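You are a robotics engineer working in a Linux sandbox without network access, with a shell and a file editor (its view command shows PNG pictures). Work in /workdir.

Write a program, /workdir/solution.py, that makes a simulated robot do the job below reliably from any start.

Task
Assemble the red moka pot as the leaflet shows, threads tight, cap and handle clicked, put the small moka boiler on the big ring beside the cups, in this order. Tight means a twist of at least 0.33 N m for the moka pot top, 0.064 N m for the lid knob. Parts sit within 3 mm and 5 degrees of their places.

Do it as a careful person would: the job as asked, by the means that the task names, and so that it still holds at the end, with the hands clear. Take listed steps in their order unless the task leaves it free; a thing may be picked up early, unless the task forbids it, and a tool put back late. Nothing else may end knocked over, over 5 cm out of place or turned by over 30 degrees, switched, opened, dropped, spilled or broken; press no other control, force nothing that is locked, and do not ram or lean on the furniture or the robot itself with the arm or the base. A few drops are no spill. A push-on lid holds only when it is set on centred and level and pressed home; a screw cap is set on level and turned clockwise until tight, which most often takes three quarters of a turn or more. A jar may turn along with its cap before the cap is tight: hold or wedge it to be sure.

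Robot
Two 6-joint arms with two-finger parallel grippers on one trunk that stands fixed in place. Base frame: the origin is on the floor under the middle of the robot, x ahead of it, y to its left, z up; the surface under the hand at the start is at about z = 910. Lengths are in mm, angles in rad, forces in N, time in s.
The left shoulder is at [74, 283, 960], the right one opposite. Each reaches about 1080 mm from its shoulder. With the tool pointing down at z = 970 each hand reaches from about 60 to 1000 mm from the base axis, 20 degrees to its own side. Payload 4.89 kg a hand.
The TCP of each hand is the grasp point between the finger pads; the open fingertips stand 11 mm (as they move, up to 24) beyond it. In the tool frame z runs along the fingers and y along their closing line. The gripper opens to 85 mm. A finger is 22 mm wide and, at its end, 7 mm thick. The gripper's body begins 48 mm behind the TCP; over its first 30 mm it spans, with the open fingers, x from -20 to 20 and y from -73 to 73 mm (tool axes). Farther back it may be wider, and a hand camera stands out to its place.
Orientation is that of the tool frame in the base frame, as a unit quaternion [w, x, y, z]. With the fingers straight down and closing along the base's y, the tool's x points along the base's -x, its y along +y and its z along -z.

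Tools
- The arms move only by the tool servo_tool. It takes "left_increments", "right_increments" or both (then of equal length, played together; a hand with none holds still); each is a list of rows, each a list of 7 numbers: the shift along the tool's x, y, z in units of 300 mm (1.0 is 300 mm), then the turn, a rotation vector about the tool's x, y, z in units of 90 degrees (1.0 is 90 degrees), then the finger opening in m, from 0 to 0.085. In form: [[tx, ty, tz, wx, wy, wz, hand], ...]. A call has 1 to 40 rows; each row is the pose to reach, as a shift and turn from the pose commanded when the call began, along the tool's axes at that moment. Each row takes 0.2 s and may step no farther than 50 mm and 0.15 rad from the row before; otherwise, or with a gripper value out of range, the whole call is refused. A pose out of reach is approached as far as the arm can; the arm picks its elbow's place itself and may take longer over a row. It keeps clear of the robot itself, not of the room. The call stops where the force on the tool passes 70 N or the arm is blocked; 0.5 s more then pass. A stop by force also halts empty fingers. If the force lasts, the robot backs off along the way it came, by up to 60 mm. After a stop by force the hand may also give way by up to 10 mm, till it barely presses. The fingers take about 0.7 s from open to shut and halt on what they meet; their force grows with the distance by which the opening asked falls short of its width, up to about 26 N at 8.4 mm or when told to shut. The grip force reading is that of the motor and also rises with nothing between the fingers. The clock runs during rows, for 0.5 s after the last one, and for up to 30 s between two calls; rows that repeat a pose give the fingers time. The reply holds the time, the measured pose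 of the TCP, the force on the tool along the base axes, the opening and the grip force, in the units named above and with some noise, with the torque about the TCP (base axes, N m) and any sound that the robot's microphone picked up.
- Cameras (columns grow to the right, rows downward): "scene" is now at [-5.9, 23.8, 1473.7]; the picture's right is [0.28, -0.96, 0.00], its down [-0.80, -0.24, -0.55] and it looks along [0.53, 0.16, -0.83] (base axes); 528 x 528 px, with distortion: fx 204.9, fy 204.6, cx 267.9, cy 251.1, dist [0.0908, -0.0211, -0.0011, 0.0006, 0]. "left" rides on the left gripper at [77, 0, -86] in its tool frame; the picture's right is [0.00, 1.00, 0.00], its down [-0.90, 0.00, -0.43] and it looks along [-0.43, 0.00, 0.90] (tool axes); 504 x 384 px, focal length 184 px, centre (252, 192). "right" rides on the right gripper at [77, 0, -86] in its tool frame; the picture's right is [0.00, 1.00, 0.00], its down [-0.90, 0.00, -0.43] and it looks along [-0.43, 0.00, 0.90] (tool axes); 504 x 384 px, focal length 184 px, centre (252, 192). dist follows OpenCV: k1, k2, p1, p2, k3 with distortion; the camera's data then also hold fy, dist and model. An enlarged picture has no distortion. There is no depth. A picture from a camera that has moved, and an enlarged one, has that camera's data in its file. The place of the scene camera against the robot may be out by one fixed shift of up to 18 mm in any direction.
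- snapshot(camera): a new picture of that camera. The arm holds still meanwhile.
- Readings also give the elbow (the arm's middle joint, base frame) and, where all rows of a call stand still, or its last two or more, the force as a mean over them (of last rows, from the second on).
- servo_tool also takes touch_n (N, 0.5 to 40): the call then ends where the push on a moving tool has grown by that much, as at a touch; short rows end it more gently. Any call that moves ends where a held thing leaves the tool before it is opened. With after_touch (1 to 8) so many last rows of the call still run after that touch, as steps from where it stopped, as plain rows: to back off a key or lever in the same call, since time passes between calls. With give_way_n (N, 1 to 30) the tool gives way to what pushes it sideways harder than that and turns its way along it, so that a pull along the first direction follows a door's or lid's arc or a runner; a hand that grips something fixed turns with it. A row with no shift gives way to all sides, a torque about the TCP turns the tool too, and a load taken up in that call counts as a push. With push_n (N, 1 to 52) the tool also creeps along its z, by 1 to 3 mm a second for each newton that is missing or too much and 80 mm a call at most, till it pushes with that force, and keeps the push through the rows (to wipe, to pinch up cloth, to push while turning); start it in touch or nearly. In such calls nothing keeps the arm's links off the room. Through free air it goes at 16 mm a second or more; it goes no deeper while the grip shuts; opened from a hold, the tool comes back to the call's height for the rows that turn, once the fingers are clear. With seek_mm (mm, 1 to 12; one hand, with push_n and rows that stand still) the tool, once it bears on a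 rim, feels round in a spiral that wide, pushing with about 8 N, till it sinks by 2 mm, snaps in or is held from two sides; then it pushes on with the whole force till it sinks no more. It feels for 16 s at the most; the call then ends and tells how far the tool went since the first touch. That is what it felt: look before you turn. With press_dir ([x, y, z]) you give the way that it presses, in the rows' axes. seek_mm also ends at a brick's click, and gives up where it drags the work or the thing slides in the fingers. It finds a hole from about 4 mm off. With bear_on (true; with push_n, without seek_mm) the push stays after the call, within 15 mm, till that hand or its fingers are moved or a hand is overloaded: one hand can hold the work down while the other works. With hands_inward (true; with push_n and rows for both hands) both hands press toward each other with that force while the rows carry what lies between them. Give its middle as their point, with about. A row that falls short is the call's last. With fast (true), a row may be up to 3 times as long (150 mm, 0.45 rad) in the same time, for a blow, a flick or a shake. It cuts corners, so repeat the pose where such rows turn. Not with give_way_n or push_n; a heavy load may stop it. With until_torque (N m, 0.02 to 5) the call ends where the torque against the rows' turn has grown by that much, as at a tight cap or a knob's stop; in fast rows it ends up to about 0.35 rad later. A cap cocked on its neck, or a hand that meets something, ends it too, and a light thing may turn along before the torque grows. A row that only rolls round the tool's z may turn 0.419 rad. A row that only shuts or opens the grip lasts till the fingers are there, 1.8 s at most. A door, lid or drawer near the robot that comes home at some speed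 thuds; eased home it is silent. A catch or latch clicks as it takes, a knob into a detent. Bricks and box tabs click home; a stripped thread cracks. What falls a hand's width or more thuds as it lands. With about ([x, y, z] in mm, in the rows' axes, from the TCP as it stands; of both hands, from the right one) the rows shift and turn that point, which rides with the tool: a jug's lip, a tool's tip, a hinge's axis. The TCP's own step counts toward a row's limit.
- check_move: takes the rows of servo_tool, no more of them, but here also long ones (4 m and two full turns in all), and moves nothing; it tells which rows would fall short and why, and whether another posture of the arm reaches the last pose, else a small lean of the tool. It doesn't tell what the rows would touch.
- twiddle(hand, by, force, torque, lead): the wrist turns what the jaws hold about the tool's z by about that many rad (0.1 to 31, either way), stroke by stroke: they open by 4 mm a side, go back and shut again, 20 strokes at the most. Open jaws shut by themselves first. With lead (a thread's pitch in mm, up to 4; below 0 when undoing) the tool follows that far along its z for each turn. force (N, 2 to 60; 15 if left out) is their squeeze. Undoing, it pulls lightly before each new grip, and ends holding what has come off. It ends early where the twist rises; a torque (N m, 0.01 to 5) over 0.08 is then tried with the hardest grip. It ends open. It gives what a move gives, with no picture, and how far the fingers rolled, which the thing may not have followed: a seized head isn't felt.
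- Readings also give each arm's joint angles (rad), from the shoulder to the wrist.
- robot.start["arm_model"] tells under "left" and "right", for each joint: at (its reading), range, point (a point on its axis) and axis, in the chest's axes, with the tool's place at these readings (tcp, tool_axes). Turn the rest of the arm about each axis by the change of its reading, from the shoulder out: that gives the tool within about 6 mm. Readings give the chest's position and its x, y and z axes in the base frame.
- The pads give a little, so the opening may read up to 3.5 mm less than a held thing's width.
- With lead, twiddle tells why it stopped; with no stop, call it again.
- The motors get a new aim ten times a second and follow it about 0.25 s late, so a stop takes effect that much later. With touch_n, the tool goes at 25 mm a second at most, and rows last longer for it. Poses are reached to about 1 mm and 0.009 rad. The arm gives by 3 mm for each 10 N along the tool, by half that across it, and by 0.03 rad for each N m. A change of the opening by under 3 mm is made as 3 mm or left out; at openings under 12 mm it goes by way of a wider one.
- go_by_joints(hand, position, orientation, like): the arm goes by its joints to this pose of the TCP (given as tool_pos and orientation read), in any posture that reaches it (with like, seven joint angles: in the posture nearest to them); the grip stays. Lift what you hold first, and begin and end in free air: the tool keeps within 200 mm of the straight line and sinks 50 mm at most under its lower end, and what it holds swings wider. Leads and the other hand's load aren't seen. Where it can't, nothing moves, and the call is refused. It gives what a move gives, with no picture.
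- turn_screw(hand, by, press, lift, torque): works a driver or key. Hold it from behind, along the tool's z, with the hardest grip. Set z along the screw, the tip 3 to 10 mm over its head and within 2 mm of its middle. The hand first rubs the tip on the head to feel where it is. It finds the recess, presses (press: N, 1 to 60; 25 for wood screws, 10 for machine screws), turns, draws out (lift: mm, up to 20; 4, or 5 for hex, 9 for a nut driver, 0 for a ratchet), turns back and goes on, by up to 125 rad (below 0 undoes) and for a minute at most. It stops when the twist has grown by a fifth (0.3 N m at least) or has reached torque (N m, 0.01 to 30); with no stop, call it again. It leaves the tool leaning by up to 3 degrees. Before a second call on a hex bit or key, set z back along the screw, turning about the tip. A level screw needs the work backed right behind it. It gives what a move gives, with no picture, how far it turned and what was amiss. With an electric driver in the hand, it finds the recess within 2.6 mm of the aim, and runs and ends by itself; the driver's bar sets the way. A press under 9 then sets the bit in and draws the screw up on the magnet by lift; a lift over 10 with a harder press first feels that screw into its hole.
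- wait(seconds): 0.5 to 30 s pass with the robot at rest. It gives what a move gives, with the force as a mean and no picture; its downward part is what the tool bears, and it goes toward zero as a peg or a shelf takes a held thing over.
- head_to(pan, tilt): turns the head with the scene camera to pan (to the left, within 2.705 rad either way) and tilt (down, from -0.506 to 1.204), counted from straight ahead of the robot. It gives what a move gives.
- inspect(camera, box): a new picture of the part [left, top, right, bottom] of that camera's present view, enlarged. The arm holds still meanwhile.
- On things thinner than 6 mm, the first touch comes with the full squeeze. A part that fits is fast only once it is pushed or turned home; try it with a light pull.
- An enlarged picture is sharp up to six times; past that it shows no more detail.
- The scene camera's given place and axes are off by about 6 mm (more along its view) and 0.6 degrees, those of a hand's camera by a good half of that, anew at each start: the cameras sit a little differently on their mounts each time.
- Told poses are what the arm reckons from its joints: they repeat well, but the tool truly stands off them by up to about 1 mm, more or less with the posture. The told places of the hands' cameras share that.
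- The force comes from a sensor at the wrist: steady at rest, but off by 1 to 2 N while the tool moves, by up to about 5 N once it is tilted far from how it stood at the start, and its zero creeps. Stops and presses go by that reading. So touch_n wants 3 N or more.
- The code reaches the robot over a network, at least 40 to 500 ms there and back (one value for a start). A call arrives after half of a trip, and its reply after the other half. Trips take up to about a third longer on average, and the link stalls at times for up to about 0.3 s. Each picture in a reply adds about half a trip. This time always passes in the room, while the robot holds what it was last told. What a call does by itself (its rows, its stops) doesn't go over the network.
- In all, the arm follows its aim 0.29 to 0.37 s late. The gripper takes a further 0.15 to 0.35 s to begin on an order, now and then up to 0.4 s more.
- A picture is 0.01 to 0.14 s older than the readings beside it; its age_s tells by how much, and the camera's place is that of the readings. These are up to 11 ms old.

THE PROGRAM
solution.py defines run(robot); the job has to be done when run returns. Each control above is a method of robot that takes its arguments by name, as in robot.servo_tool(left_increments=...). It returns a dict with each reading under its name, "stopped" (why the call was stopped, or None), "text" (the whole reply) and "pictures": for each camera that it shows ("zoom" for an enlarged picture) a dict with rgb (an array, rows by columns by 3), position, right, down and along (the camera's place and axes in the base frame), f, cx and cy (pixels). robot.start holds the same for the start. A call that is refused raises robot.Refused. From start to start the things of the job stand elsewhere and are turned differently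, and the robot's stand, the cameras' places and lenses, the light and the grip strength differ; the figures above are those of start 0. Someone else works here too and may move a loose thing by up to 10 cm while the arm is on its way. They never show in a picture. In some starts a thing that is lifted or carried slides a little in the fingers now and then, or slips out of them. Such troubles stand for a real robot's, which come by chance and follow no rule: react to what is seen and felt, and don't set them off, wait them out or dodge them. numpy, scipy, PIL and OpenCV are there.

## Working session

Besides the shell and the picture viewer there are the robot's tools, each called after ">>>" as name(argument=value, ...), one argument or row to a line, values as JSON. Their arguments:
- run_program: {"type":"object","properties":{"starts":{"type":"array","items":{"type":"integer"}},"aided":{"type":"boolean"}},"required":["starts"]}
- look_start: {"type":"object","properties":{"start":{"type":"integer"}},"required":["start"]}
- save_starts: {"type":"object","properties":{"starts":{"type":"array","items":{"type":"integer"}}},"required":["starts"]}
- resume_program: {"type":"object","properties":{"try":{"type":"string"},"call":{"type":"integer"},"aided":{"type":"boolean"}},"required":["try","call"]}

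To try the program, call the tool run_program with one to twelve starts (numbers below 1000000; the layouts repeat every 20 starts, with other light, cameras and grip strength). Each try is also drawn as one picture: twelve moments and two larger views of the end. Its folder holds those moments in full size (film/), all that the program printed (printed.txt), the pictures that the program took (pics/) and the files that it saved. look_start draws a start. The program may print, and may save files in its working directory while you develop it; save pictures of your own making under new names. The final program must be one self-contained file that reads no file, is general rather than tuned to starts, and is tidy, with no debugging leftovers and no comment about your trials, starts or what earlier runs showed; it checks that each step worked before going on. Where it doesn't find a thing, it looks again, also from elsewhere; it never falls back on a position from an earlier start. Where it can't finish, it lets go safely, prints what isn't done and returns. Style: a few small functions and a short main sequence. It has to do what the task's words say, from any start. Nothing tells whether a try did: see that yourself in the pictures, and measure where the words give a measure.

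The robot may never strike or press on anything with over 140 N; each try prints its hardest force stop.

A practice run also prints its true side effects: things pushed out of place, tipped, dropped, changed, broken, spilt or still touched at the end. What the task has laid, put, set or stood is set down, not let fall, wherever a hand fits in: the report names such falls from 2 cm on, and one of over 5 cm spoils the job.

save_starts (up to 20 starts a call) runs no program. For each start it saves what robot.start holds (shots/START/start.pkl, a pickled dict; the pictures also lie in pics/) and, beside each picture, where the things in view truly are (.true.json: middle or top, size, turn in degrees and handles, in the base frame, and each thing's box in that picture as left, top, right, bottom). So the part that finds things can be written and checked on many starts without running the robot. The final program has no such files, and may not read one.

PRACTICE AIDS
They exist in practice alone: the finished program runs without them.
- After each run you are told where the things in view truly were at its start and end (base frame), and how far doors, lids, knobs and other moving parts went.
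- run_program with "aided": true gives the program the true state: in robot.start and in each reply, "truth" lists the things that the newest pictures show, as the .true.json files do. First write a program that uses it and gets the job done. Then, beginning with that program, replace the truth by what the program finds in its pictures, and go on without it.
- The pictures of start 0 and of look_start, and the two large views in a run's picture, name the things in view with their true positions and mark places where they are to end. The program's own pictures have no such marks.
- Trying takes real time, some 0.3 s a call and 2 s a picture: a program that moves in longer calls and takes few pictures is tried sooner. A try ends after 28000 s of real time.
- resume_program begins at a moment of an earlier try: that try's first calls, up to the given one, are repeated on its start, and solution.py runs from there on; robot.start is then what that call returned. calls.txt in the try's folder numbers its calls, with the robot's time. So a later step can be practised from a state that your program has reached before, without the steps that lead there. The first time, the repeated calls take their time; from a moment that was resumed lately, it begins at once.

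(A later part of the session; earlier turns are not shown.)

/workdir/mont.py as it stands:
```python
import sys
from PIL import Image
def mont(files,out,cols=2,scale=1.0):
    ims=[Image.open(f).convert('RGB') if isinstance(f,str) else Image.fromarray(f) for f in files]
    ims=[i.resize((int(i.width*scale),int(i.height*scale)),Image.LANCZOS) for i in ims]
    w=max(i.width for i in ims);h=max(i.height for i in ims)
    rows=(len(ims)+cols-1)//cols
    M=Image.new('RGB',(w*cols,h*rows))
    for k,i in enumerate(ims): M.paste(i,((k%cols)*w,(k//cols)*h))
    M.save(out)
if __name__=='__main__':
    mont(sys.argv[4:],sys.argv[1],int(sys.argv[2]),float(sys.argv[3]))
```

```bash
cd /workdir && cat fin/f_arm.py fin/g_search.py
```

```text
# ---------------------------------------------------------------- the arms

CAMERA = Pose([77, 0, -86], turn(Y * -0.443) @ np.c_[Y, -X, Z])
FOCAL, IMAGE = 184.4, np.array([504, 384])
WIDE_BOX = [110, 0, 394, 216]   # the part of a hand camera's view that the fingers leave free
WRIST = 242     # behind the TCP
ROLL_LIMIT = 2.98
HOVER = 50


def hand_points(opening):
    """Points on the outside of the gripper and its camera, in the tool frame."""
    end, half = finger_reach(max(0, opening - 12)), opening / 2
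    finger = np.array([(11, half, end), (11, half + 7, end), (11, half + 13.5, end - 7), (14, half + 18, end - 37),
                       (20, 63 + opening / 8.5, -48), (20, 0, -48)])
    finger = np.concatenate([np.linspace(a, b, 4) for a, b in zip(finger, finger[1:])])
    return np.concatenate([*(finger * (x, y, 1) for x in (-1, 0, 1) for y in (-1, 1)),
                           list(itertools.product((-58, 45, 75, 107), (-25, 0, 25), (-76, -120))),
                           *(55 * circle(8) - Z * z for z in (110, 200))])


class Arm:
    def __init__(self, robot, side, scene):
        self.robot, self.side, self.scene = robot, side, scene
        self.mirror = np.array([1, 1 if side == "right" else -1, 1])
        self.base = np.array([60, -420, 960]) * self.mirror
        self.home = Pose((60, -900, 1300) if side == "right" else (330, 600, 1300), DOWN)
        self.other_shoulder = np.array((175, 350) if side == "right" else (190, -457))
        self.mount, self.white = np.zeros(6), 0.0
        self.load = None    # the part in the hand, and its pose in the tool frame
        self.snapped = False
        self.read(robot.start)
        self.asked = min(85, self.opening)

    def read(self, reply):
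        w, x, y, z = reply[self.side + "_orientation"]
        self.tool = Pose(reply[self.side + "_tool_pos"], Rotation.from_quat([x, y, z, w]).as_matrix())
        self.force, self.torque = (np.array(reply[f"{self.side}_ft_{name}"]) for name in ("force", "torque"))
        self.opening = reply[self.side + "_opening"]
        self.snapped |= any(f"heard: {sound}" in reply["text"] for sound in ("snap", "click"))

    def held(self):
        return self.tool @ self.load[1]

    # ---- reach and room

    def posture(self, tool):
        """Last joint's angle, which falls while tightening, and points along the arm; None if out of reach."""
        z, x = tool.axis * self.mirror, tool.R[:, 0] * self.mirror
        wrist = (tool.p - self.base) * self.mirror - WRIST * z
        if length(wrist[:2]) < 220:
            return None
        pan = math.atan2(wrist[1], wrist[0]) - math.asin(134 / length(wrist[:2]))
        ahead, aside = turn(Z * pan).T[:2]
        link = unit(np.cross(z, aside))
        end = wrist - 100 * link - 134 * aside
        if not 200 < length(end) < 806:
            return None
        bend = math.acos((length(end) ** 2 + 425 ** 2 - 392 ** 2) / (2 * 425 * length(end)))
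        elbow = 425 * turn(aside * -bend) @ unit(end)
        points = np.concatenate([np.linspace(elbow, end, 7), [wrist - 100 * link, wrist]])
        roll = math.atan2(-x @ np.cross(z, link), -x @ link) * -self.mirror[1]
        return roll, points * self.mirror + self.base

    def reaches(self, tool):
        posture = self.posture(tool)
        return bool(posture) and abs(posture[0]) < ROLL_LIMIT and length(tool.p[:2] - self.other_shoulder) > 260

    def within_reach(self, tool):
        """The pose, or the nearest one at its height that the arm reaches."""
        outward = (tool.p - self.base) * (1, 1, 0)
        for shift in range(0, 300, 10):
            moved = tool + unit(outward) * (shift if length(outward) < 500 else -shift)
            if self.posture(moved):
                return moved
        raise Trouble(f"the {self.side} arm cannot reach {tool.p.round()}")

    def body(self, tool, opening):
        """Points on the hand and on the underside of the arm."""
        links = self.posture(self.within_reach(tool))[1]
        return np.r_[tool(hand_points(opening)), links - 55 * Z, (links[:, None] + 50 * circle(6) - 30 * Z).reshape(-1, 3)]

    def laden(self, tool):
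        """The same, with what the hand holds."""
        load = (tool @ self.load[1])(self.load[0].shape.corners) if self.load else np.zeros((0, 3))
        return np.r_[self.body(tool, self.asked), load]

    def choose(self, options, opening, without=()):
        """Of options (penalty, tool pose, ...), the one in reach that leaves the hand most room, with its cost."""
        tight, wide = self.scene.heights(without), self.scene.heights(without, 12)

        def cost(penalty, tool):
            points = self.body(tool, opening)
            return (penalty + 3 * max(0, self.scene.overlap(tight, points) + 1) + 2 * self.scene.crowding(points)
                    + 0.2 * np.clip(self.scene.overlap(wide, points), 0, 15)
                    + 0.1 * length(turn_vector(self.tool.R.T @ tool.R)))

        return min(((cost(penalty, tool), tool, *rest) for penalty, tool, *rest in options
                    if self.reaches(tool) and self.reaches(tool.back(HOVER))),
                   key=lambda option: option[0], default=(math.inf, None, None))

    # ---- moves

    def play(self, poses, **options):
        """One call through the poses; tells whether a touch or a torque that options ask for ended it."""
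        rows = [[*(step.p / 300), *(turn_vector(step.R) / (math.pi / 2)), self.asked / 1000]
                for step in (self.tool.inverse() @ pose for pose in poses)]
        reply = self.robot.servo_tool(**{self.side + "_increments": rows}, **options)
        self.read(reply)
        stopped = reply["stopped"]
        if stopped and "left the tool" in stopped:
            self.let_go_of()
            raise Trouble("it slipped out of the fingers")
        if stopped and not options:
            raise Trouble(stopped)
        return bool(stopped)

    def let_go_of(self):
        """Books what the hand held as lying where it is now."""
        if self.load:
            self.scene.things[self.load[0]] = self.held()
        self.load = None

    def path(self, start, goal, step):
        """Poses along a straight line, turning the way round that the last joint allows."""
        vector = turn_vector(start.R.T @ goal.R)

        def at(t, spin=0.0):
            return Pose(start.p + (goal.p - start.p) * t, start.R @ turn(vector * t) @ turn(Z * spin * t))

        rolls = np.unwrap([posture[0] for t in np.linspace(0, 1, 12) if (posture := self.posture(at(t)))] or [0])
        spin = math.copysign(math.tau, rolls[-1]) if abs(rolls[-1]) > math.pi else 0.0
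        angle = length(vector + spin * Z) + (length(vector[:2]) / 2 if spin else 0)
        count = max(1, math.ceil(length(goal.p - start.p) / step), math.ceil(angle / 0.14))
        return [at((k + 1) / count, spin) for k in range(count)]

    def move(self, goal, step=45, **options):
        poses = self.path(self.tool, goal, step)
        return any(self.play(poses[k:k + 20], **options) for k in range(0, len(poses), 20))

    def settle(self, goal, step=20):
        """Goes to goal, and takes out what is left sideways by the wrist, whose steps are the finest."""
        for _ in range(3):
            self.move(goal, step)
            if length(self.tool.p - goal.p) < 1.2 and length(turn_vector(self.tool.R.T @ goal.R)) < 0.01:
                break
        else:
            if length(self.tool.p - goal.p) > 2.5:
                raise Trouble(f"the {self.side} arm does not get to {goal.p.round()}")
        for _ in range(3):
            off = np.r_[self.tool.inverse()(goal.p)[:2], 0]
            if length(off) > 0.25:
                self.play([self.tool @ Pose(off, swing(Z, unit(off + WRIST * Z)))])

    def feel(self, way, touch=4, slow=8):
        """Goes straight by way, creeping for the last slow mm, unless it touches something; tells if it did."""
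        direction, end = unit(way), unit(way) @ (self.tool.p + way)
        if length(way) > slow + 2 and self.move(self.tool + (way - direction * slow), 5, touch_n=touch):
            return True
        return self.move(self.tool + direction * (end - direction @ self.tool.p), 2, touch_n=touch)

    def twist(self, angle, push):
        """Turns clockwise while pushing down; gives the torque that is left standing."""
        count = math.ceil(angle / 0.14)
        self.play([self.tool @ Pose(R=turn(Z * angle * min(1, k / count))) for k in range(1, count + 4)], push_n=push)
        return self.torque[2]

    def ease(self):
        """Takes the push off what the hand bears on."""
        for _ in range(4):
            if self.force[2] > 3:
                self.move(self.tool + Z * 0.4 * self.force[2], 5)

    def grip(self, opening):
        self.asked = min(85, max(0, opening))
        self.play([self.tool])

    def close_on(self, tool, width, squeeze, approach):
        """Comes in along the fingers from approach mm back, and grips."""
        self.settle(tool.back(approach))
        if self.feel(tool.axis * (tool.axis @ (tool.p - self.tool.p))):
            if length(tool.p - self.tool.p) > 3:
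                raise Trouble("the fingers land on something")
            self.move(self.tool.back(1.5))
        self.grip(width - squeeze)
        if abs(self.opening - width + 0.5) > 4.5:
            self.grip(width + 12)
            raise Trouble("the fingers do not close on the thing as they should")

    def release(self, opening):
        """Lets go of what stands on something, and draws the fingers out."""
        self.ease()
        thing, pose = self.load[0], self.held()
        self.let_go_of()
        self.grip(opening)
        depth = ((self.tool(Z * finger_reach(self.opening)) - pose(thing.shape.corners)) @ self.tool.axis).max()
        self.move(self.tool.back(max(depth, 0) + 15), 15)

    def withdraw(self):
        """Backs out of whatever the hand was at."""
        if self.tool.p[2] < 1130:
            self.move(self.within_reach(self.tool + Z * 45 if self.load else self.tool.back(45)), 15)

    def upright(self):
        """The tool's orientation, pointing straight down."""
        return swing(self.tool.axis, -Z) @ self.tool.R

    def travel(self, goal, opening=None, step=45):
        """Goes to goal, passing over everything that stands on the way."""
        heights = np.maximum(self.scene.heights(margin=18), Scene.CLUTTER_TOP) + 20
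        height = min(self.tool.p[2], goal.p[2])
        while True:
            start, end = (self.within_reach(pose + Z * max(0, height - pose.p[2])) for pose in (self.tool, goal))
            poses = [start, *self.path(start, end, 25)]
            if height > 1300 or all(self.scene.overlap(heights, self.laden(pose)) < 0 for pose in poses):
                break
            height += 15
        for via in (start, end):
            if length(via.p - self.tool.p) > 3 and length(via.p - goal.p) > 3:
                self.move(via, step)
            self.asked = self.asked if opening is None else min(85, opening)
        self.move(goal, step)

    def park(self):
        if length(self.tool.p - self.home.p) > 10:
            self.travel(self.home)

    # ---- looks

    def picture(self, box):
        return self.robot.inspect(camera=self.side, box=[float(edge) for edge in box])["pictures"]["zoom"]

    def view(self, picture):
        return View(picture, self.mount, self.white, (self.tool, self.opening))

    def look(self, point, size):
        """An enlarged view, size mm high, round point."""
        x, y, depth = (self.tool @ CAMERA).inverse()(point)
        half = np.clip(size * FOCAL / depth / IMAGE[1], 1 / 6, 0.9) * IMAGE / 2
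        centre = np.clip(IMAGE / 2 + FOCAL * np.array([x, y]) / depth, half, IMAGE - half)
        return self.view(self.picture([*(centre - half), *(centre + half)]))

    def viewpoints(self, point, R, distance):
        """Two poses with orientation R from which the camera sees point from well apart."""
        heights, poses = np.maximum(self.scene.heights(margin=18), Scene.CLUTTER_TOP) + 20, []
        for x, y in itertools.product((-0.12, -0.45, 0.2), (-0.45, 0, 0.45)):
            ray = R @ unit((x, y, 1))
            for far in distance + np.arange(0, 200, 25):
                tool = Pose(point - ray * far - R @ CAMERA.p, R)
                if self.reaches(tool) and self.scene.overlap(heights, self.laden(tool)) < 0:
                    poses.append((ray, far * (1 + abs(x + 0.12) * (2.5 if self.load else 1)), tool))
                    break
        if len(poses) < 2:
            raise Trouble(f"the {self.side} arm cannot look at {point.round()}")
        pair = max(itertools.combinations(poses, 2), key=lambda p: length(p[0][0] - p[1][0]) / (p[0][1] + p[1][1]))
        return sorted((tool for *_, tool in pair), key=lambda tool: length(tool.p - self.tool.p))

    def look_twice(self, point, size, R, distance=190):
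        views = []
        for tool in self.viewpoints(point, R, distance):
            self.travel(tool)
            self.play([tool])
            views.append(self.look(point, size))
        return views


# ---------------------------------------------------------------- finding things

AREA = (260, 940), (-450, 640)
SURVEY = {  # place of the tool, its outward tilt and its yaw
    "left": [(480, 500, 1230, 0, 0), (640, 480, 1230, 0, 0), (560, 360, 1230, 0, 1.5), (620, 300, 1150, -0.4, 0),
             (480, 300, 1150, 0.4, 0), (540, 250, 1100, 0, -2.2), (520, 150, 1230, 0, -1.5), (640, 130, 1230, 0, 0),
             (470, 100, 1230, 0, 0), (480, -130, 1230, 0, 0)],
    "right": [(420, -400, 1280, 0, 0), (560, -420, 1280, 0, 0), (470, -270, 1240, 0, 0), (520, -100, 1230, 0, 1.5),
              (540, 50, 1100, 0, 2.2), (480, 50, 1150, 0.4, 0), (580, 30, 1150, -0.4, 0), (520, -50, 1230, 0, -1.5),
              (680, -100, 1230, 0, 0), (780, -50, 1250, 0.3, 0), (780, -250, 1250, 0.3, 0), (700, -300, 1250, 0, 0)]}
SEEN = 0.28     # least score at which a shape counts as seen
SURE = 0.36


def best(fits):
    return max(fits, key=lambda entry: entry[1], default=(None, 0))


def fit_thing(thing, views, pose, spread=3, tilt=0.15, shape=None, **options):
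    """fit, for a thing that may be turned any way about its axis; the top's post tells its turn."""
    shape = shape or thing.shape
    if thing.keyed and thing is not HANDLE:
        pose = fit(shape, views, pose, (spread, spread, 3, tilt, tilt, 0), **options)[0]
        post = Shape(*(solid for solid in shape.solids if isinstance(solid[0], Block)), hiders=shape.hiders)
        turned = [pose @ Pose(R=turn(Z * angle)) for angle in np.arange(60) * math.tau / 60]
        outlines = [Outline(post, views, at, count=16) for at in turned]
        pose = turned[np.argmax([outline.score(np.zeros((1, 3)), 1.2)[0] * outline.total for outline in outlines])]
    return fit(shape, views, pose, (spread, spread, 3, tilt, tilt, 0.1 * thing.keyed), **options)


def sightings(thing, views, area, tilts, by_colour=True):
    """Poses at which the views may show the thing, with their scores."""
    levels = (COUNTER + 1, BOARD, BOARD + 8) if thing.shape.height < 8 else (COUNTER + 1, BOARD)
    for tilt in tilts:
        count = 24 if math.sin(abs(tilt)) > 0.1 else 1
        rests = [turn(Z * k * math.tau / count) @ turn(X * tilt) for k in range(count)]
        for pose in itertools.islice(search(thing.shape, views, area, rests, levels, by_colour and thing.colour), 8):
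            yield fit_thing(thing, nearest_views(views, pose(thing.shape.corners)), pose, blur=2, fine=0.5, starts=8)


def flat_sightings(shape, views, area, yaws, level):
    """The same for a shape that stands level at a known height."""
    for pose in itertools.islice(search(shape, views, area, [turn(Z * yaw) for yaw in yaws], (level,)), 10):
        yield fit(shape, nearest_views(views, pose(shape.corners)), pose, (3, 3, 1, 0, 0, 0.05 * (len(yaws) > 1)),
                  blur=2, fine=0.5, starts=8)


def find(scene, things, views, area, tumbled=(), by_colour=True):
    """Books the things where the views show them; where several fit one place, the best fit takes it."""
    found = [(score, thing, pose) for thing in things for pose, score
             in sightings(thing, views, area, thing.rests if thing in tumbled else thing.rests[:1], by_colour)]
    for thing in things:
        scene.things.pop(thing, None)
    for score, thing, pose in sorted(found, key=lambda entry: -entry[0]):
        if score > SEEN and thing not in scene.things and scene.vacant(thing, pose):
            scene.things[thing] = pose
```

```bash
cd /workdir && cat fin/h_job.py; cat dev_log.py; cat off.py
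```

```text
# ---------------------------------------------------------------- the job

ATTEMPTS = 8
LEANS = 0, 0.18, -0.18, 0.35, -0.35, 0.52, -0.52
NUDGES = np.concatenate([np.zeros((1, 3)), circle(6)[[0, 3, 1, 4, 2, 5]], 2.2 * circle(8)])


def tool_at(pose, hold, width):
    """The tool's pose for a hold on a thing that lies at pose."""
    return (pose @ hold).back(finger_reach(width))


class Job:
    def __init__(self, robot):
        self.scene = Scene()
        self.things = self.scene.things
        self.arms = self.left, self.right = [Arm(robot, side, self.scene) for side in ("left", "right")]
        self.built, self.pot, self.ring = [BOILER], BOILER, None
        self.attempt, self.random = 0, np.random.default_rng(0)

    def other(self, arm):
        return self.right if arm is self.left else self.left

    def persist(self, step, *args):
        """Repeats a step until it has worked."""
        for self.attempt in range(ATTEMPTS):
            try:
                return step(*args)
            except Trouble as trouble:
                problem = str(trouble)
                print(f"{problem}; trying again")
                for arm in self.arms:
                    arm.withdraw()
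        raise Trouble(problem)

    # ---- looking

    def look_over(self, calibrating=False):
        """Wide views of the whole counter from both hands."""
        views = []
        for arm in self.right, self.left:
            self.other(arm).park()
            pictures, shift = [], self.random.uniform(-30, 30, 3) * (1, 1, 0) * min(self.attempt, 1)
            for *place, tilt, yaw in SURVEY[arm.side]:
                tool = Pose(place + shift, pointing(X * tilt - Z, yaw))
                arm.travel(tool)
                arm.play([tool])
                pictures.append(arm.picture(WIDE_BOX))
            if calibrating:
                arm.mount, arm.white = calibrate(pictures), counter_colour(pictures)
            views += [View(picture, arm.mount, arm.white) for picture in pictures]
        return views

    def survey(self):
        """Maps the counter and finds the leaflet, the parts, the cups and the ring."""
        for arm in self.arms:
            arm.move(arm.tool + Z * max(0, 1280 - arm.tool.p[2]))
        views = self.look_over(calibrating=True)
        self.scene.map_surfaces(views)
        pose, score = best(flat_sightings(LEAFLET_CORNER, views, ((280, 700), (-650, -150)),
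                                          np.arange(-0.35, 0.36, 0.05), COUNTER))
        if score < SEEN:
            raise Trouble("the leaflet is not to be seen")
        self.things[LEAFLET] = pose
        find(self.scene, [*PARTS, *CUPS], views, AREA)
        missing = [part for part in PARTS if part not in self.things]
        find(self.scene, missing, views, AREA, tumbled=missing)
        cups = [self.things[cup].p for cup in CUPS if cup in self.things]
        rings = [pose for pose, score in flat_sightings(RING, views, ((560, 1050), (-800, 200)), [0], COUNTER + 2)
                 if score > SURE and any(length(pose.p - cup) < 400 for cup in cups)]
        if not rings or BOILER not in self.things:
            raise Trouble("the boiler or the big ring beside the cups is not to be seen")
        self.ring = min(rings, key=lambda ring: length(ring.p - np.mean(cups, 0)))

    def look_for(self, thing, arm):
        """Searches for a thing that is not where it was: round that place first, then everywhere."""
        if thing in self.things:
            place = np.r_[self.things.pop(thing).p[:2], COUNTER]
            views = []
            for shift in circle(4) * 70:
                tool = arm.within_reach(Pose(place + shift + (30, 0, 260), DOWN))
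                arm.travel(tool)
                arm.play([tool])
                views.append(View(arm.picture(WIDE_BOX), arm.mount, arm.white))
            area = [(max(low, middle - 160), middle + 160) for middle, (low, _) in zip(place, AREA)]
            find(self.scene, [thing], views, area, tumbled=[thing])
        if thing not in self.things:
            in_hand = [arm.load[0] for arm in self.arms if arm.load]
            loose = [part for part in (self.pot, *PARTS[len(self.built):], *CUPS) if part not in in_hand]
            find(self.scene, loose, self.look_over(), AREA, tumbled=[thing], by_colour=self.attempt < ATTEMPTS / 2)

    def place_of(self, thing):
        if thing not in self.things:
            self.look_for(thing, self.left)
        if thing not in self.things:
            raise Trouble(f"the {thing.name} is not to be seen")
        return self.things[thing]

    def locate(self, thing, arm, views, shape=None):
        """Books the thing where close views show it; if they do not, looks for it and starts the step anew."""
        pose, score = fit_thing(thing, views, self.things[thing], shape=shape)
        if score < SURE:
            pose, score = fit_thing(thing, views, self.things[thing], 8, 0.25, shape, blur=3, starts=64)
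        newest = Outline(shape or thing.shape, views[-1:], pose).score(np.zeros((1, 3)), 0.5)[0]
        if min(score, newest) < SEEN:
            self.look_for(thing, arm)
            raise Trouble(f"the {thing.name} was not where it had been seen")
        self.things[thing] = pose
        return pose

    def check_hold(self, arm):
        """Measures how the held thing lies in the hand."""
        thing, pose = arm.load[0], arm.held()
        view = arm.look(pose(thing.shape.middle), thing.shape.size + 24)
        close = fit(thing.shape, [view], pose, (1, 0.5, 1, 0.02, 0.05, 0.02), arm.tool.R, blur=1)
        far = fit(thing.shape, [view], pose, (5, 1, 5, 0.06, 0.25, 0.1), arm.tool.R, starts=64)
        pose, score = far if far[1] > close[1] + 0.05 else close
        if score < SEEN:
            arm.let_go_of()
            arm.grip(thing.width + 12)
            raise Trouble(f"the {thing.name} is not in the hand")
        arm.load = thing, arm.tool.inverse() @ pose

    # ---- taking and setting down

    def grasps(self, thing):
        """Options (penalty, tool pose, hold) for taking the thing where it lies."""
        for hold, lean in itertools.product(thing.holds, LEANS):
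            if abs(lean) <= thing.lean:
                hold = hold @ Pose(-5 * Z, turn(Y * lean)) @ Pose(Z * (5 + 4 * abs(lean)))
                tool = tool_at(self.things[thing], hold, thing.width)
                if tool.axis[2] < -0.6:
                    yield 10 * abs(lean) + self.attempt * self.random.random(), tool, hold

    def take(self, thing, arms=None):
        """Picks the thing up and gives the arm that holds it."""
        pose, opening, size = self.place_of(thing), min(85, thing.width + 12), 1.25 * thing.shape.size + 20
        cost, tool, _, arm = min(((*arm.choose(self.grasps(thing), opening, [thing]), arm) for arm in arms or self.arms),
                                 key=lambda choice: choice[0] + 6 * (choice[3] is self.right))
        if tool is None:
            raise Trouble(f"the {thing.name} is out of reach")
        self.other(arm).park()
        arm.asked = opening
        views = arm.look_twice(pose(thing.shape.middle), size, tool.R)
        pose = self.locate(thing, arm, views)
        _, tool, hold = arm.choose(self.grasps(thing), opening, [thing])
        if tool is None:
            raise Trouble(f"the {thing.name} is out of reach")
        arm.travel(tool.back(HOVER))
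        arm.play([tool.back(HOVER)])
        pose = self.locate(thing, arm, views + [arm.look(pose(thing.shape.middle), size)])
        arm.close_on(tool_at(pose, hold, thing.width), thing.width, thing.squeeze, HOVER - 15)
        inside = arm.tool.inverse() @ self.things.pop(thing)
        arm.load = thing, inside + Y * -inside(hold.p)[1]
        arm.move(arm.tool + Z * 15, 5)
        return arm

    def set_down(self, arm, place):
        """Stands what the arm holds at place, turned any way that suits the hand."""
        thing, inside = arm.load
        options = [(0, Pose(place, turn(Z * yaw)) @ inside.inverse(), yaw) for yaw in np.arange(24) * math.tau / 24]
        tool = arm.choose(options, arm.asked)[1]
        if tool is None:
            raise Trouble(f"{place.round()} is out of reach")
        arm.travel(tool + Z * 15)
        arm.settle(tool + Z * 6)
        if not arm.feel(Z * -20, slow=20):
            raise Trouble(f"the {thing.name} finds no ground")
        arm.release(thing.width + 10)

    # ---- assembling

    def seat_of(self, part, arm, R):
        """Looks at the pot with the tool turned to R and gives the part's seat."""
        point = self.place_of(self.pot)(part.seat.p * (0.5, 0.5, 0) + Z * max(50, part.entered - 5))
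        views = arm.look_twice(point, 110, R)
        pot = self.locate(self.pot, arm, views).upright()
        host = fit(among(part.host, self.built), views, pot @ part.host.seat,
                   (1, 1, 0, 0, 0, 0.03 * part.host.keyed), blur=1)[0]
        return host @ part.host.seat.inverse() @ part.seat

    def put_in(self, arm, part):
        """Lowers the held part into its seat, feeling round for it if it lands on a rim, and lets go."""
        self.other(arm).park()
        self.check_hold(arm)
        seat = self.place_of(self.pot).upright() @ part.seat
        spins = [Pose(R=turn(Z * yaw)) for yaw in np.arange(1 if part is HANDLE else 24) * math.tau / 24]
        _, tool, spin = arm.choose([(0, seat @ spin @ arm.load[1].inverse(), spin) for spin in spins], arm.asked,
                                   [self.pot])
        if tool is None:
            raise Trouble("the pot is out of reach")
        seat = self.seat_of(part, arm, tool.R) @ spin
        above = part.entered + 9 - part.seat.p[2]
        arm.travel(seat @ arm.load[1].inverse() + Z * (above + 40))
        self.check_hold(arm)
        tool = seat @ arm.load[1].inverse()
        for nudge in NUDGES:
            arm.settle(tool + nudge + Z * above, 8)
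            if not arm.feel(Z * -(above + 4), slow=40):
                raise Trouble(f"the {part.name} met nothing at its seat")
            if arm.held().p[2] - seat.p[2] < part.entered - part.seat.p[2]:
                return arm.release(arm.opening + 7)
            arm.move(arm.tool + Z * 6)
        raise Trouble(f"the {part.name} does not go in")

    def sits(self, part, arm, loose=0.0):
        """Whether the part is seen at its seat, or up to loose above it; books it where it is seen."""
        seat = self.place_of(self.pot).upright() @ part.seat
        start = self.things[part].upright() if part is TOP else seat
        views = arm.look_twice(seat(part.shape.middle * (1, 1, 0) + Z * 0.8 * part.shape.height),
                               part.shape.size + 35, pointing(yaw=0) if arm.load else arm.upright())
        pose, score = fit_thing(part, views, Pose(seat.p + Z * loose / 2, start.R), 2, 0.1, among(part, self.built))
        if score < SEEN:
            return False
        self.things[part] = pose
        off = pose.p - seat.p
        return pose.tilt < 0.06 and length(off[:2]) < 5 and -2.5 < off[2] < loose + 1.6

    def hand_over(self, giver):
        """The handle lies flat: one hand offers it, and the other takes it by its socket."""
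        taker = self.other(giver)
        self.check_hold(giver)
        R = pointing((Y - Z) * giver.mirror, math.pi / 2 * giver.mirror[1])
        giver.travel(Pose((450, -40, 1080), R) @ Pose(-giver.load[1].p))
        self.check_hold(giver)
        seat = self.place_of(self.pot).upright() @ HANDLE.seat
        holds = [hold for hold in SOCKET_HOLDS
                 if all(taker.reaches(tool_at(pose, hold, SOCKET_WIDTH)) for pose in (seat, giver.held()))]
        if not holds:
            raise Trouble("the handle cannot be handed over")
        pose, views = giver.held(), []
        tool = tool_at(pose, holds[0], SOCKET_WIDTH)
        taker.travel(tool.back(130), SOCKET_WIDTH + 14)
        for shift in (-50, -30, -70), (-10, 40, -70), (0, 0, -35):
            taker.settle(tool @ Pose(shift), 45)
            views.append(taker.look(pose((10, 0, -5)), 85))
        pose, score = fit(HANDLE.shape, views, pose, (2, 2, 2, 0.05, 0.05, 0.05))
        if score < SEEN:
            taker.move(tool.back(130))
            raise Trouble("the handle is not seen in the other hand")
        taker.close_on(tool_at(pose, holds[0], SOCKET_WIDTH), SOCKET_WIDTH, SOCKET_WIDTH, 22)
        inside = taker.tool.inverse() @ pose
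        giver.load, taker.load = None, (HANDLE, inside + Y * -inside(holds[0].p)[1])
        giver.grip(HANDLE.width + 12)
        giver.move(giver.tool.back(90), 20)
        return taker

    def click(self, arm, part, hold, pushes):
        """Presses on the part with the closed fingers until it is heard to snap home."""
        tool = tool_at(self.things[part].upright(), hold, 0) if hold else None
        arm.travel(tool.back(25), 0)
        arm.settle(tool.back(8))
        if not arm.feel(Z * -14, slow=14):
            raise Trouble(f"the {part.name} is not there to be pressed")
        for push in pushes:
            if not arm.snapped:
                arm.play([arm.tool] * 4, push_n=push)
        arm.ease()
        arm.move(arm.tool + Z * 30)
        if not arm.snapped:
            raise Trouble(f"the {part.name} does not click")

    def regrip(self, arm, part):
        """Takes the seated part from straight above, with the last joint wound back as far as it goes."""
        holds = across(62, (0,)) if part is TOP else part.holds
        tools = [tool_at(self.things[part].upright(), hold, part.width) for hold in holds]
        tool = max(filter(arm.reaches, tools), key=lambda tool: arm.posture(tool)[0], default=None)
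        if tool is None:
            raise Trouble(f"the {part.name} is out of reach")
        arm.travel(tool.back(30), part.width + 10)
        arm.settle(tool.back(26))
        zero = arm.torque[2]
        if arm.feel(Z * -26):
            raise Trouble(f"the fingers land on the {part.name}")
        if part is TOP:
            arm.grip(72)
            arm.feel(Z * -45, 5, slow=15)
        arm.grip(part.width - part.squeeze - 4)
        arm.load = part, arm.tool.inverse() @ self.things.pop(part).upright()
        return zero

    def screw(self, arm, part, push, step, tight, limit):
        """Turns the part, pressed down so that the rest holds still, until the twist stays at tight."""
        firm = 0
        for _ in range(math.ceil(limit / step)):
            if arm.load and arm.posture(arm.tool)[0] < step - ROLL_LIMIT:
                arm.release(part.width + 10)
            if not arm.load:
                self.zero = self.regrip(arm, part)
            torque = arm.twist(step, push) - self.zero
            firm = firm + 1 if torque > tight else 0
            if firm == 2:
                return True
        return False

    def fasten(self, arm, part):
        if part is CAP:
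            self.click(arm, part, Pose(Z * 16, turn(Z * 0) @ DOWN), (12, 16, 20, 24, 30))
        elif part is HANDLE:
            hold = min(SOCKET_HOLDS, key=lambda hold: length((self.things[part] @ hold).R - arm.tool.R))
            self.click(arm, part, hold + Z * 12.5, (8, 12, 16, 20, 24, 28, 32))
        elif part is TOP:
            self.screw(arm, part, 8, 0.7, 0.11, 2.2 * math.tau)
            if not self.screw(arm, part, 42, 0.2, 0.42, math.tau):
                raise Trouble("the top does not get tight")
            self.face_robot(arm)
        elif part is KNOB:
            if not self.screw(arm, part, 10, 0.9, 0.08, 6 * math.tau):
                raise Trouble("the knob does not get tight")
            arm.release(part.width + 10)

    def face_robot(self, arm):
        """Turns the pot, held by its top, so that the post faces the robot, and lets go."""
        arm.ease()
        post = arm.held().R[:, 0]
        angles = math.pi - math.atan2(post[1], post[0]) + np.array([0, 0.2, -0.2])
        tools = [Pose(arm.tool.p, turn(Z * angle) @ arm.tool.R) for angle in angles]
        arm.move(next(filter(arm.reaches, tools), arm.tool))
        arm.release(TOP.width + 10)

    def install(self, part):
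        """One step of the leaflet."""
        arm = next((arm for arm in self.arms if arm.load and arm.load[0] is part), None)
        if arm or not self.on_pot(part):
            arm = arm or self.take(part)
            if part is HANDLE and abs(arm.load[1].axis[2]) < 0.7:
                arm = self.hand_over(arm)
            arm.snapped = False
            self.put_in(arm, part)
        else:
            arm = self.left if length(self.right.tool.p - self.right.home.p) < 10 else self.right
        if not self.sits(part, arm, part.loose):
            raise Trouble(f"the {part.name} does not sit right")
        if part.loose:
            self.fasten(arm, part)
            if not self.sits(part, arm):
                raise Trouble(f"the {part.name} is not home")
        pose, pot = self.things.pop(part), self.things.pop(self.pot)
        self.built.append(part)
        self.pot = assembly(self.built)
        self.things[self.pot] = pose @ part.seat.inverse() if part is TOP else pot

    def on_pot(self, part):
        return part in self.things and length(self.things[part].p - self.place_of(self.pot)(part.seat.p)) < 12

    def carry(self):
        """Stands the pot in the middle of the ring."""
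        arm = next((arm for arm in self.arms if arm.load), None) or self.take(self.pot, [self.right])
        self.set_down(arm, self.ring.p)
        pose = self.locate(self.pot, arm, arm.look_twice(self.things[self.pot](Z * 110), 140, arm.upright()))
        if length((pose.p - self.ring.p)[:2]) > 3 or pose.tilt > 0.05:
            raise Trouble("the pot is not in the middle of the ring")


def run(robot):
    job = Job(robot)
    job.persist(job.survey)
    for part in PARTS[1:]:
        job.persist(job.install, part)
    job.persist(job.carry)
    for arm in job.arms:
        arm.park()


import pickle, time, sys, traceback
np.set_printoptions(precision=2, suppress=True, linewidth=200)
NAMES={'boiler':'small moka boiler','pot':'small moka boiler','funnel':'moka pot funnel','sieve':'sieve insert','coffee pad':'coffee pad','gasket':'rubber gasket','filter disc':'filter disc','top':'moka pot top','cap':'splash cap','handle':'moka pot handle','lid':'moka pot lid','knob':'lid knob'}
LOG=[]; TRUTH={}; WHEN={}; COUNT=[0,0,0]; TRACE=open('trace.txt','w'); T0=time.time()
def say(*a): print('  #',*a,file=TRACE,flush=True)
_print=print
def print(*a,**k):
    _print(*a,**k)
    if 'file' not in k: _print('## ',*a,file=TRACE,flush=True)
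class Spy:
    def __init__(s,robot): s.r=robot; s.start=robot.start; s.Refused=robot.Refused; s.note(robot.start)
    def note(s,r):
        t=r.get('truth') or []
        for x in (t['things'] if isinstance(t,dict) else t): TRUTH[x['name']]=x; WHEN[x['name']]=COUNT[1]
    def __getattr__(s,k):
        def call(**kw):
            r=getattr(s.r,k)(**kw); COUNT[1]+=1; s.note(r)
            if k=='inspect': r['pictures']['zoom']['n']=COUNT[0]; COUNT[0]+=1
            h=kw.get('camera') or ('left' if 'left_increments' in kw else 'right')
            e=' | '.join(x for x in r['text'].split('\n') if not x.startswith(('clock','left_','right_','chest','head pan')) and 'joints allow' not in x)
            if k=='servo_tool': print(COUNT[1],r['clock'],h[0],len(kw[h+'_increments']),' '.join(f'{a}={b}' for a,b in kw.items() if 'incr' not in a),r[h+'_tool_pos'],'F',r[h+'_ft_force'],'T',r[h+'_ft_torque'],'g',r[h+'_opening'],r[h+'_grasp_force'],'J6',r[h+'_joint angles'][-1],e[:150],file=TRACE,flush=True)
            else: print(COUNT[1],k,h,COUNT[0]-1,file=TRACE,flush=True)
            return r
        return call
_init=View.__init__
def _vinit(self,picture,*a,**k): _init(self,picture,*a,**k); self.n=picture.get('n')
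View.__init__=_vinit
def vdump(v): return dict(n=v.n,eye=v.eye,axes=v.axes,f=v.f,centre=v.centre,white=v.white,hand=v.hand and (v.hand[0].p,v.hand[0].R,v.hand[1]))
def record(kind,name,views,pose,score,**more):
    LOG.append(dict(kind=kind,name=name,views=[vdump(v) for v in views],p=pose.p,R=pose.R,score=score,call=COUNT[1],truth=TRUTH.get(NAMES.get(name,name)),**more))
    pickle.dump(LOG,open('log.pkl','wb'))
def tr(name):
    n=NAMES.get(name,name); t=TRUTH.get(n)
    return f"true {t['centre'][:2]} foot {t['centre'][2]-t['size'][2]/2} tilt {t['tilt']} yaw {t['yaw']}"+('' if WHEN[n]>=COUNT[1]-6 else ' (old)') if t else ''
_fit=fit
def fit(shape,views,pose,spread,axes=None,**k):
    q,sc=_fit(shape,views,pose,spread,axes,**k)
    if k.get('starts')!=8:
        f=sys._getframe(1); c=f.f_code.co_name; L=f.f_locals
        if c=='fit_thing': c=f.f_back.f_code.co_name
        thing=L.get('thing') or L.get('part') or HANDLE
        if c=='seat_of': thing=thing.host
        A=np.eye(3) if axes is None else axes
        say(f'{c} {thing.name} {sc:.2f} at',q.p.round(1),'d',(A.T@(q.p-pose.p)).round(1),'rot',np.degrees(A.T@turn_vector(q.R@pose.R.T)).round(1),f'tilt {math.degrees(q.tilt):.1f} yaw {math.degrees(math.atan2(q.R[1,0],q.R[0,0])):.0f}',tr(thing.name))
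        record(c,thing.name,views,q,sc,p0=pose.p,R0=pose.R,built=COUNT[2])
    return q,sc
_find=find
def find(scene,things,views,area,tumbled=(),by_colour=True):
    t=time.time(); _find(scene,things,views,area,tumbled,by_colour)
    if things: record('survey','all',views,Pose(),0,T=dict(TRUTH),things=[x.name for x in things],area=area,found={k.name:(v.p,v.R) for k,v in scene.things.items()})
    for x in things:
        q=scene.things.get(x); say('find',x.name,q and (q.p.round(1),round(math.degrees(q.tilt))),tr(x.name))
    say('find took',round(time.time()-t))
def traced(cls,name):
    f=getattr(cls,name)
    def g(self,*a,**k):
        if cls is Job: COUNT[2]=len(self.built)
        say('>',name,*[getattr(x,'name',getattr(x,'side','')) for x in a],f'real {time.time()-T0:.0f} cpu {time.process_time():.0f}')
        return f(self,*a,**k)
    setattr(cls,name,g)
for _n in ('install','take','put_in','sits','hand_over','click','screw','regrip','set_down','carry','look_for'): traced(Job,_n)
_release=Arm.release
def _rel(self,o): say('release',self.load[0].name,'foot',self.held().p.round(1),'tilt',round(math.degrees(self.held().tilt),1)); _release(self,o)
Arm.release=_rel
_run=run
def run(robot):
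    try: _run(Spy(robot))
    except Exception: print(traceback.format_exc()[-900:])
    print('real',round(time.time()-T0),'cpu',round(time.process_time()))
import glob,pickle,sys,json
from PIL import Image
from mont import mont
exec('\n'.join(open(f).read() for f in sorted(glob.glob('/workdir/fin/[a-y]_*.py'))))
np.set_printoptions(precision=2,suppress=True,linewidth=200)
BY={p.name:p for p in PARTS}
def mkview(d,files):
    v=View.__new__(View); v.eye,v.axes,v.f,v.centre,v.white=d['eye'],d['axes'],d['f'],d['centre'],d['white']
    v.hand=d['hand'] and (Pose(*d['hand'][:2]),d['hand'][2]); v.maps={}; v.rgb=np.array(Image.open(files[d['n']]).convert('RGB')); return v
def entries(pattern,kind=None,name=None):
    for run in sorted(glob.glob('/workdir/runs/'+pattern)):
        files=sorted(glob.glob(run+'/pics/*_zoom.png'),key=lambda f:int(f.split('/')[-1].split('_')[0]))
        for e in pickle.load(open(run+'/log.pkl','rb')):
            if kind in (None,e['kind']) and name in (None,e['name']):
                e['V']=[mkview(d,files) for d in e['views']]; e['pose']=Pose(e['p'],e['R']); e['run']=run.split('/')[-1]; yield e
def overlay(shape,v,pose,tag='',n=80):
    im=(255*(v.rgb/255.)**0.75).astype(np.uint8); o=Outline(shape,[v],pose,count=n)
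    for q in (v.project(o.pivot+o.seen[0][1]) if o.seen else []): cv2.circle(im,(int(round(q[0])),int(round(q[1]))),1,(0,255,0),-1)
    cv2.putText(im,tag,(5,22),0,.7,(255,255,0),2); return im
```

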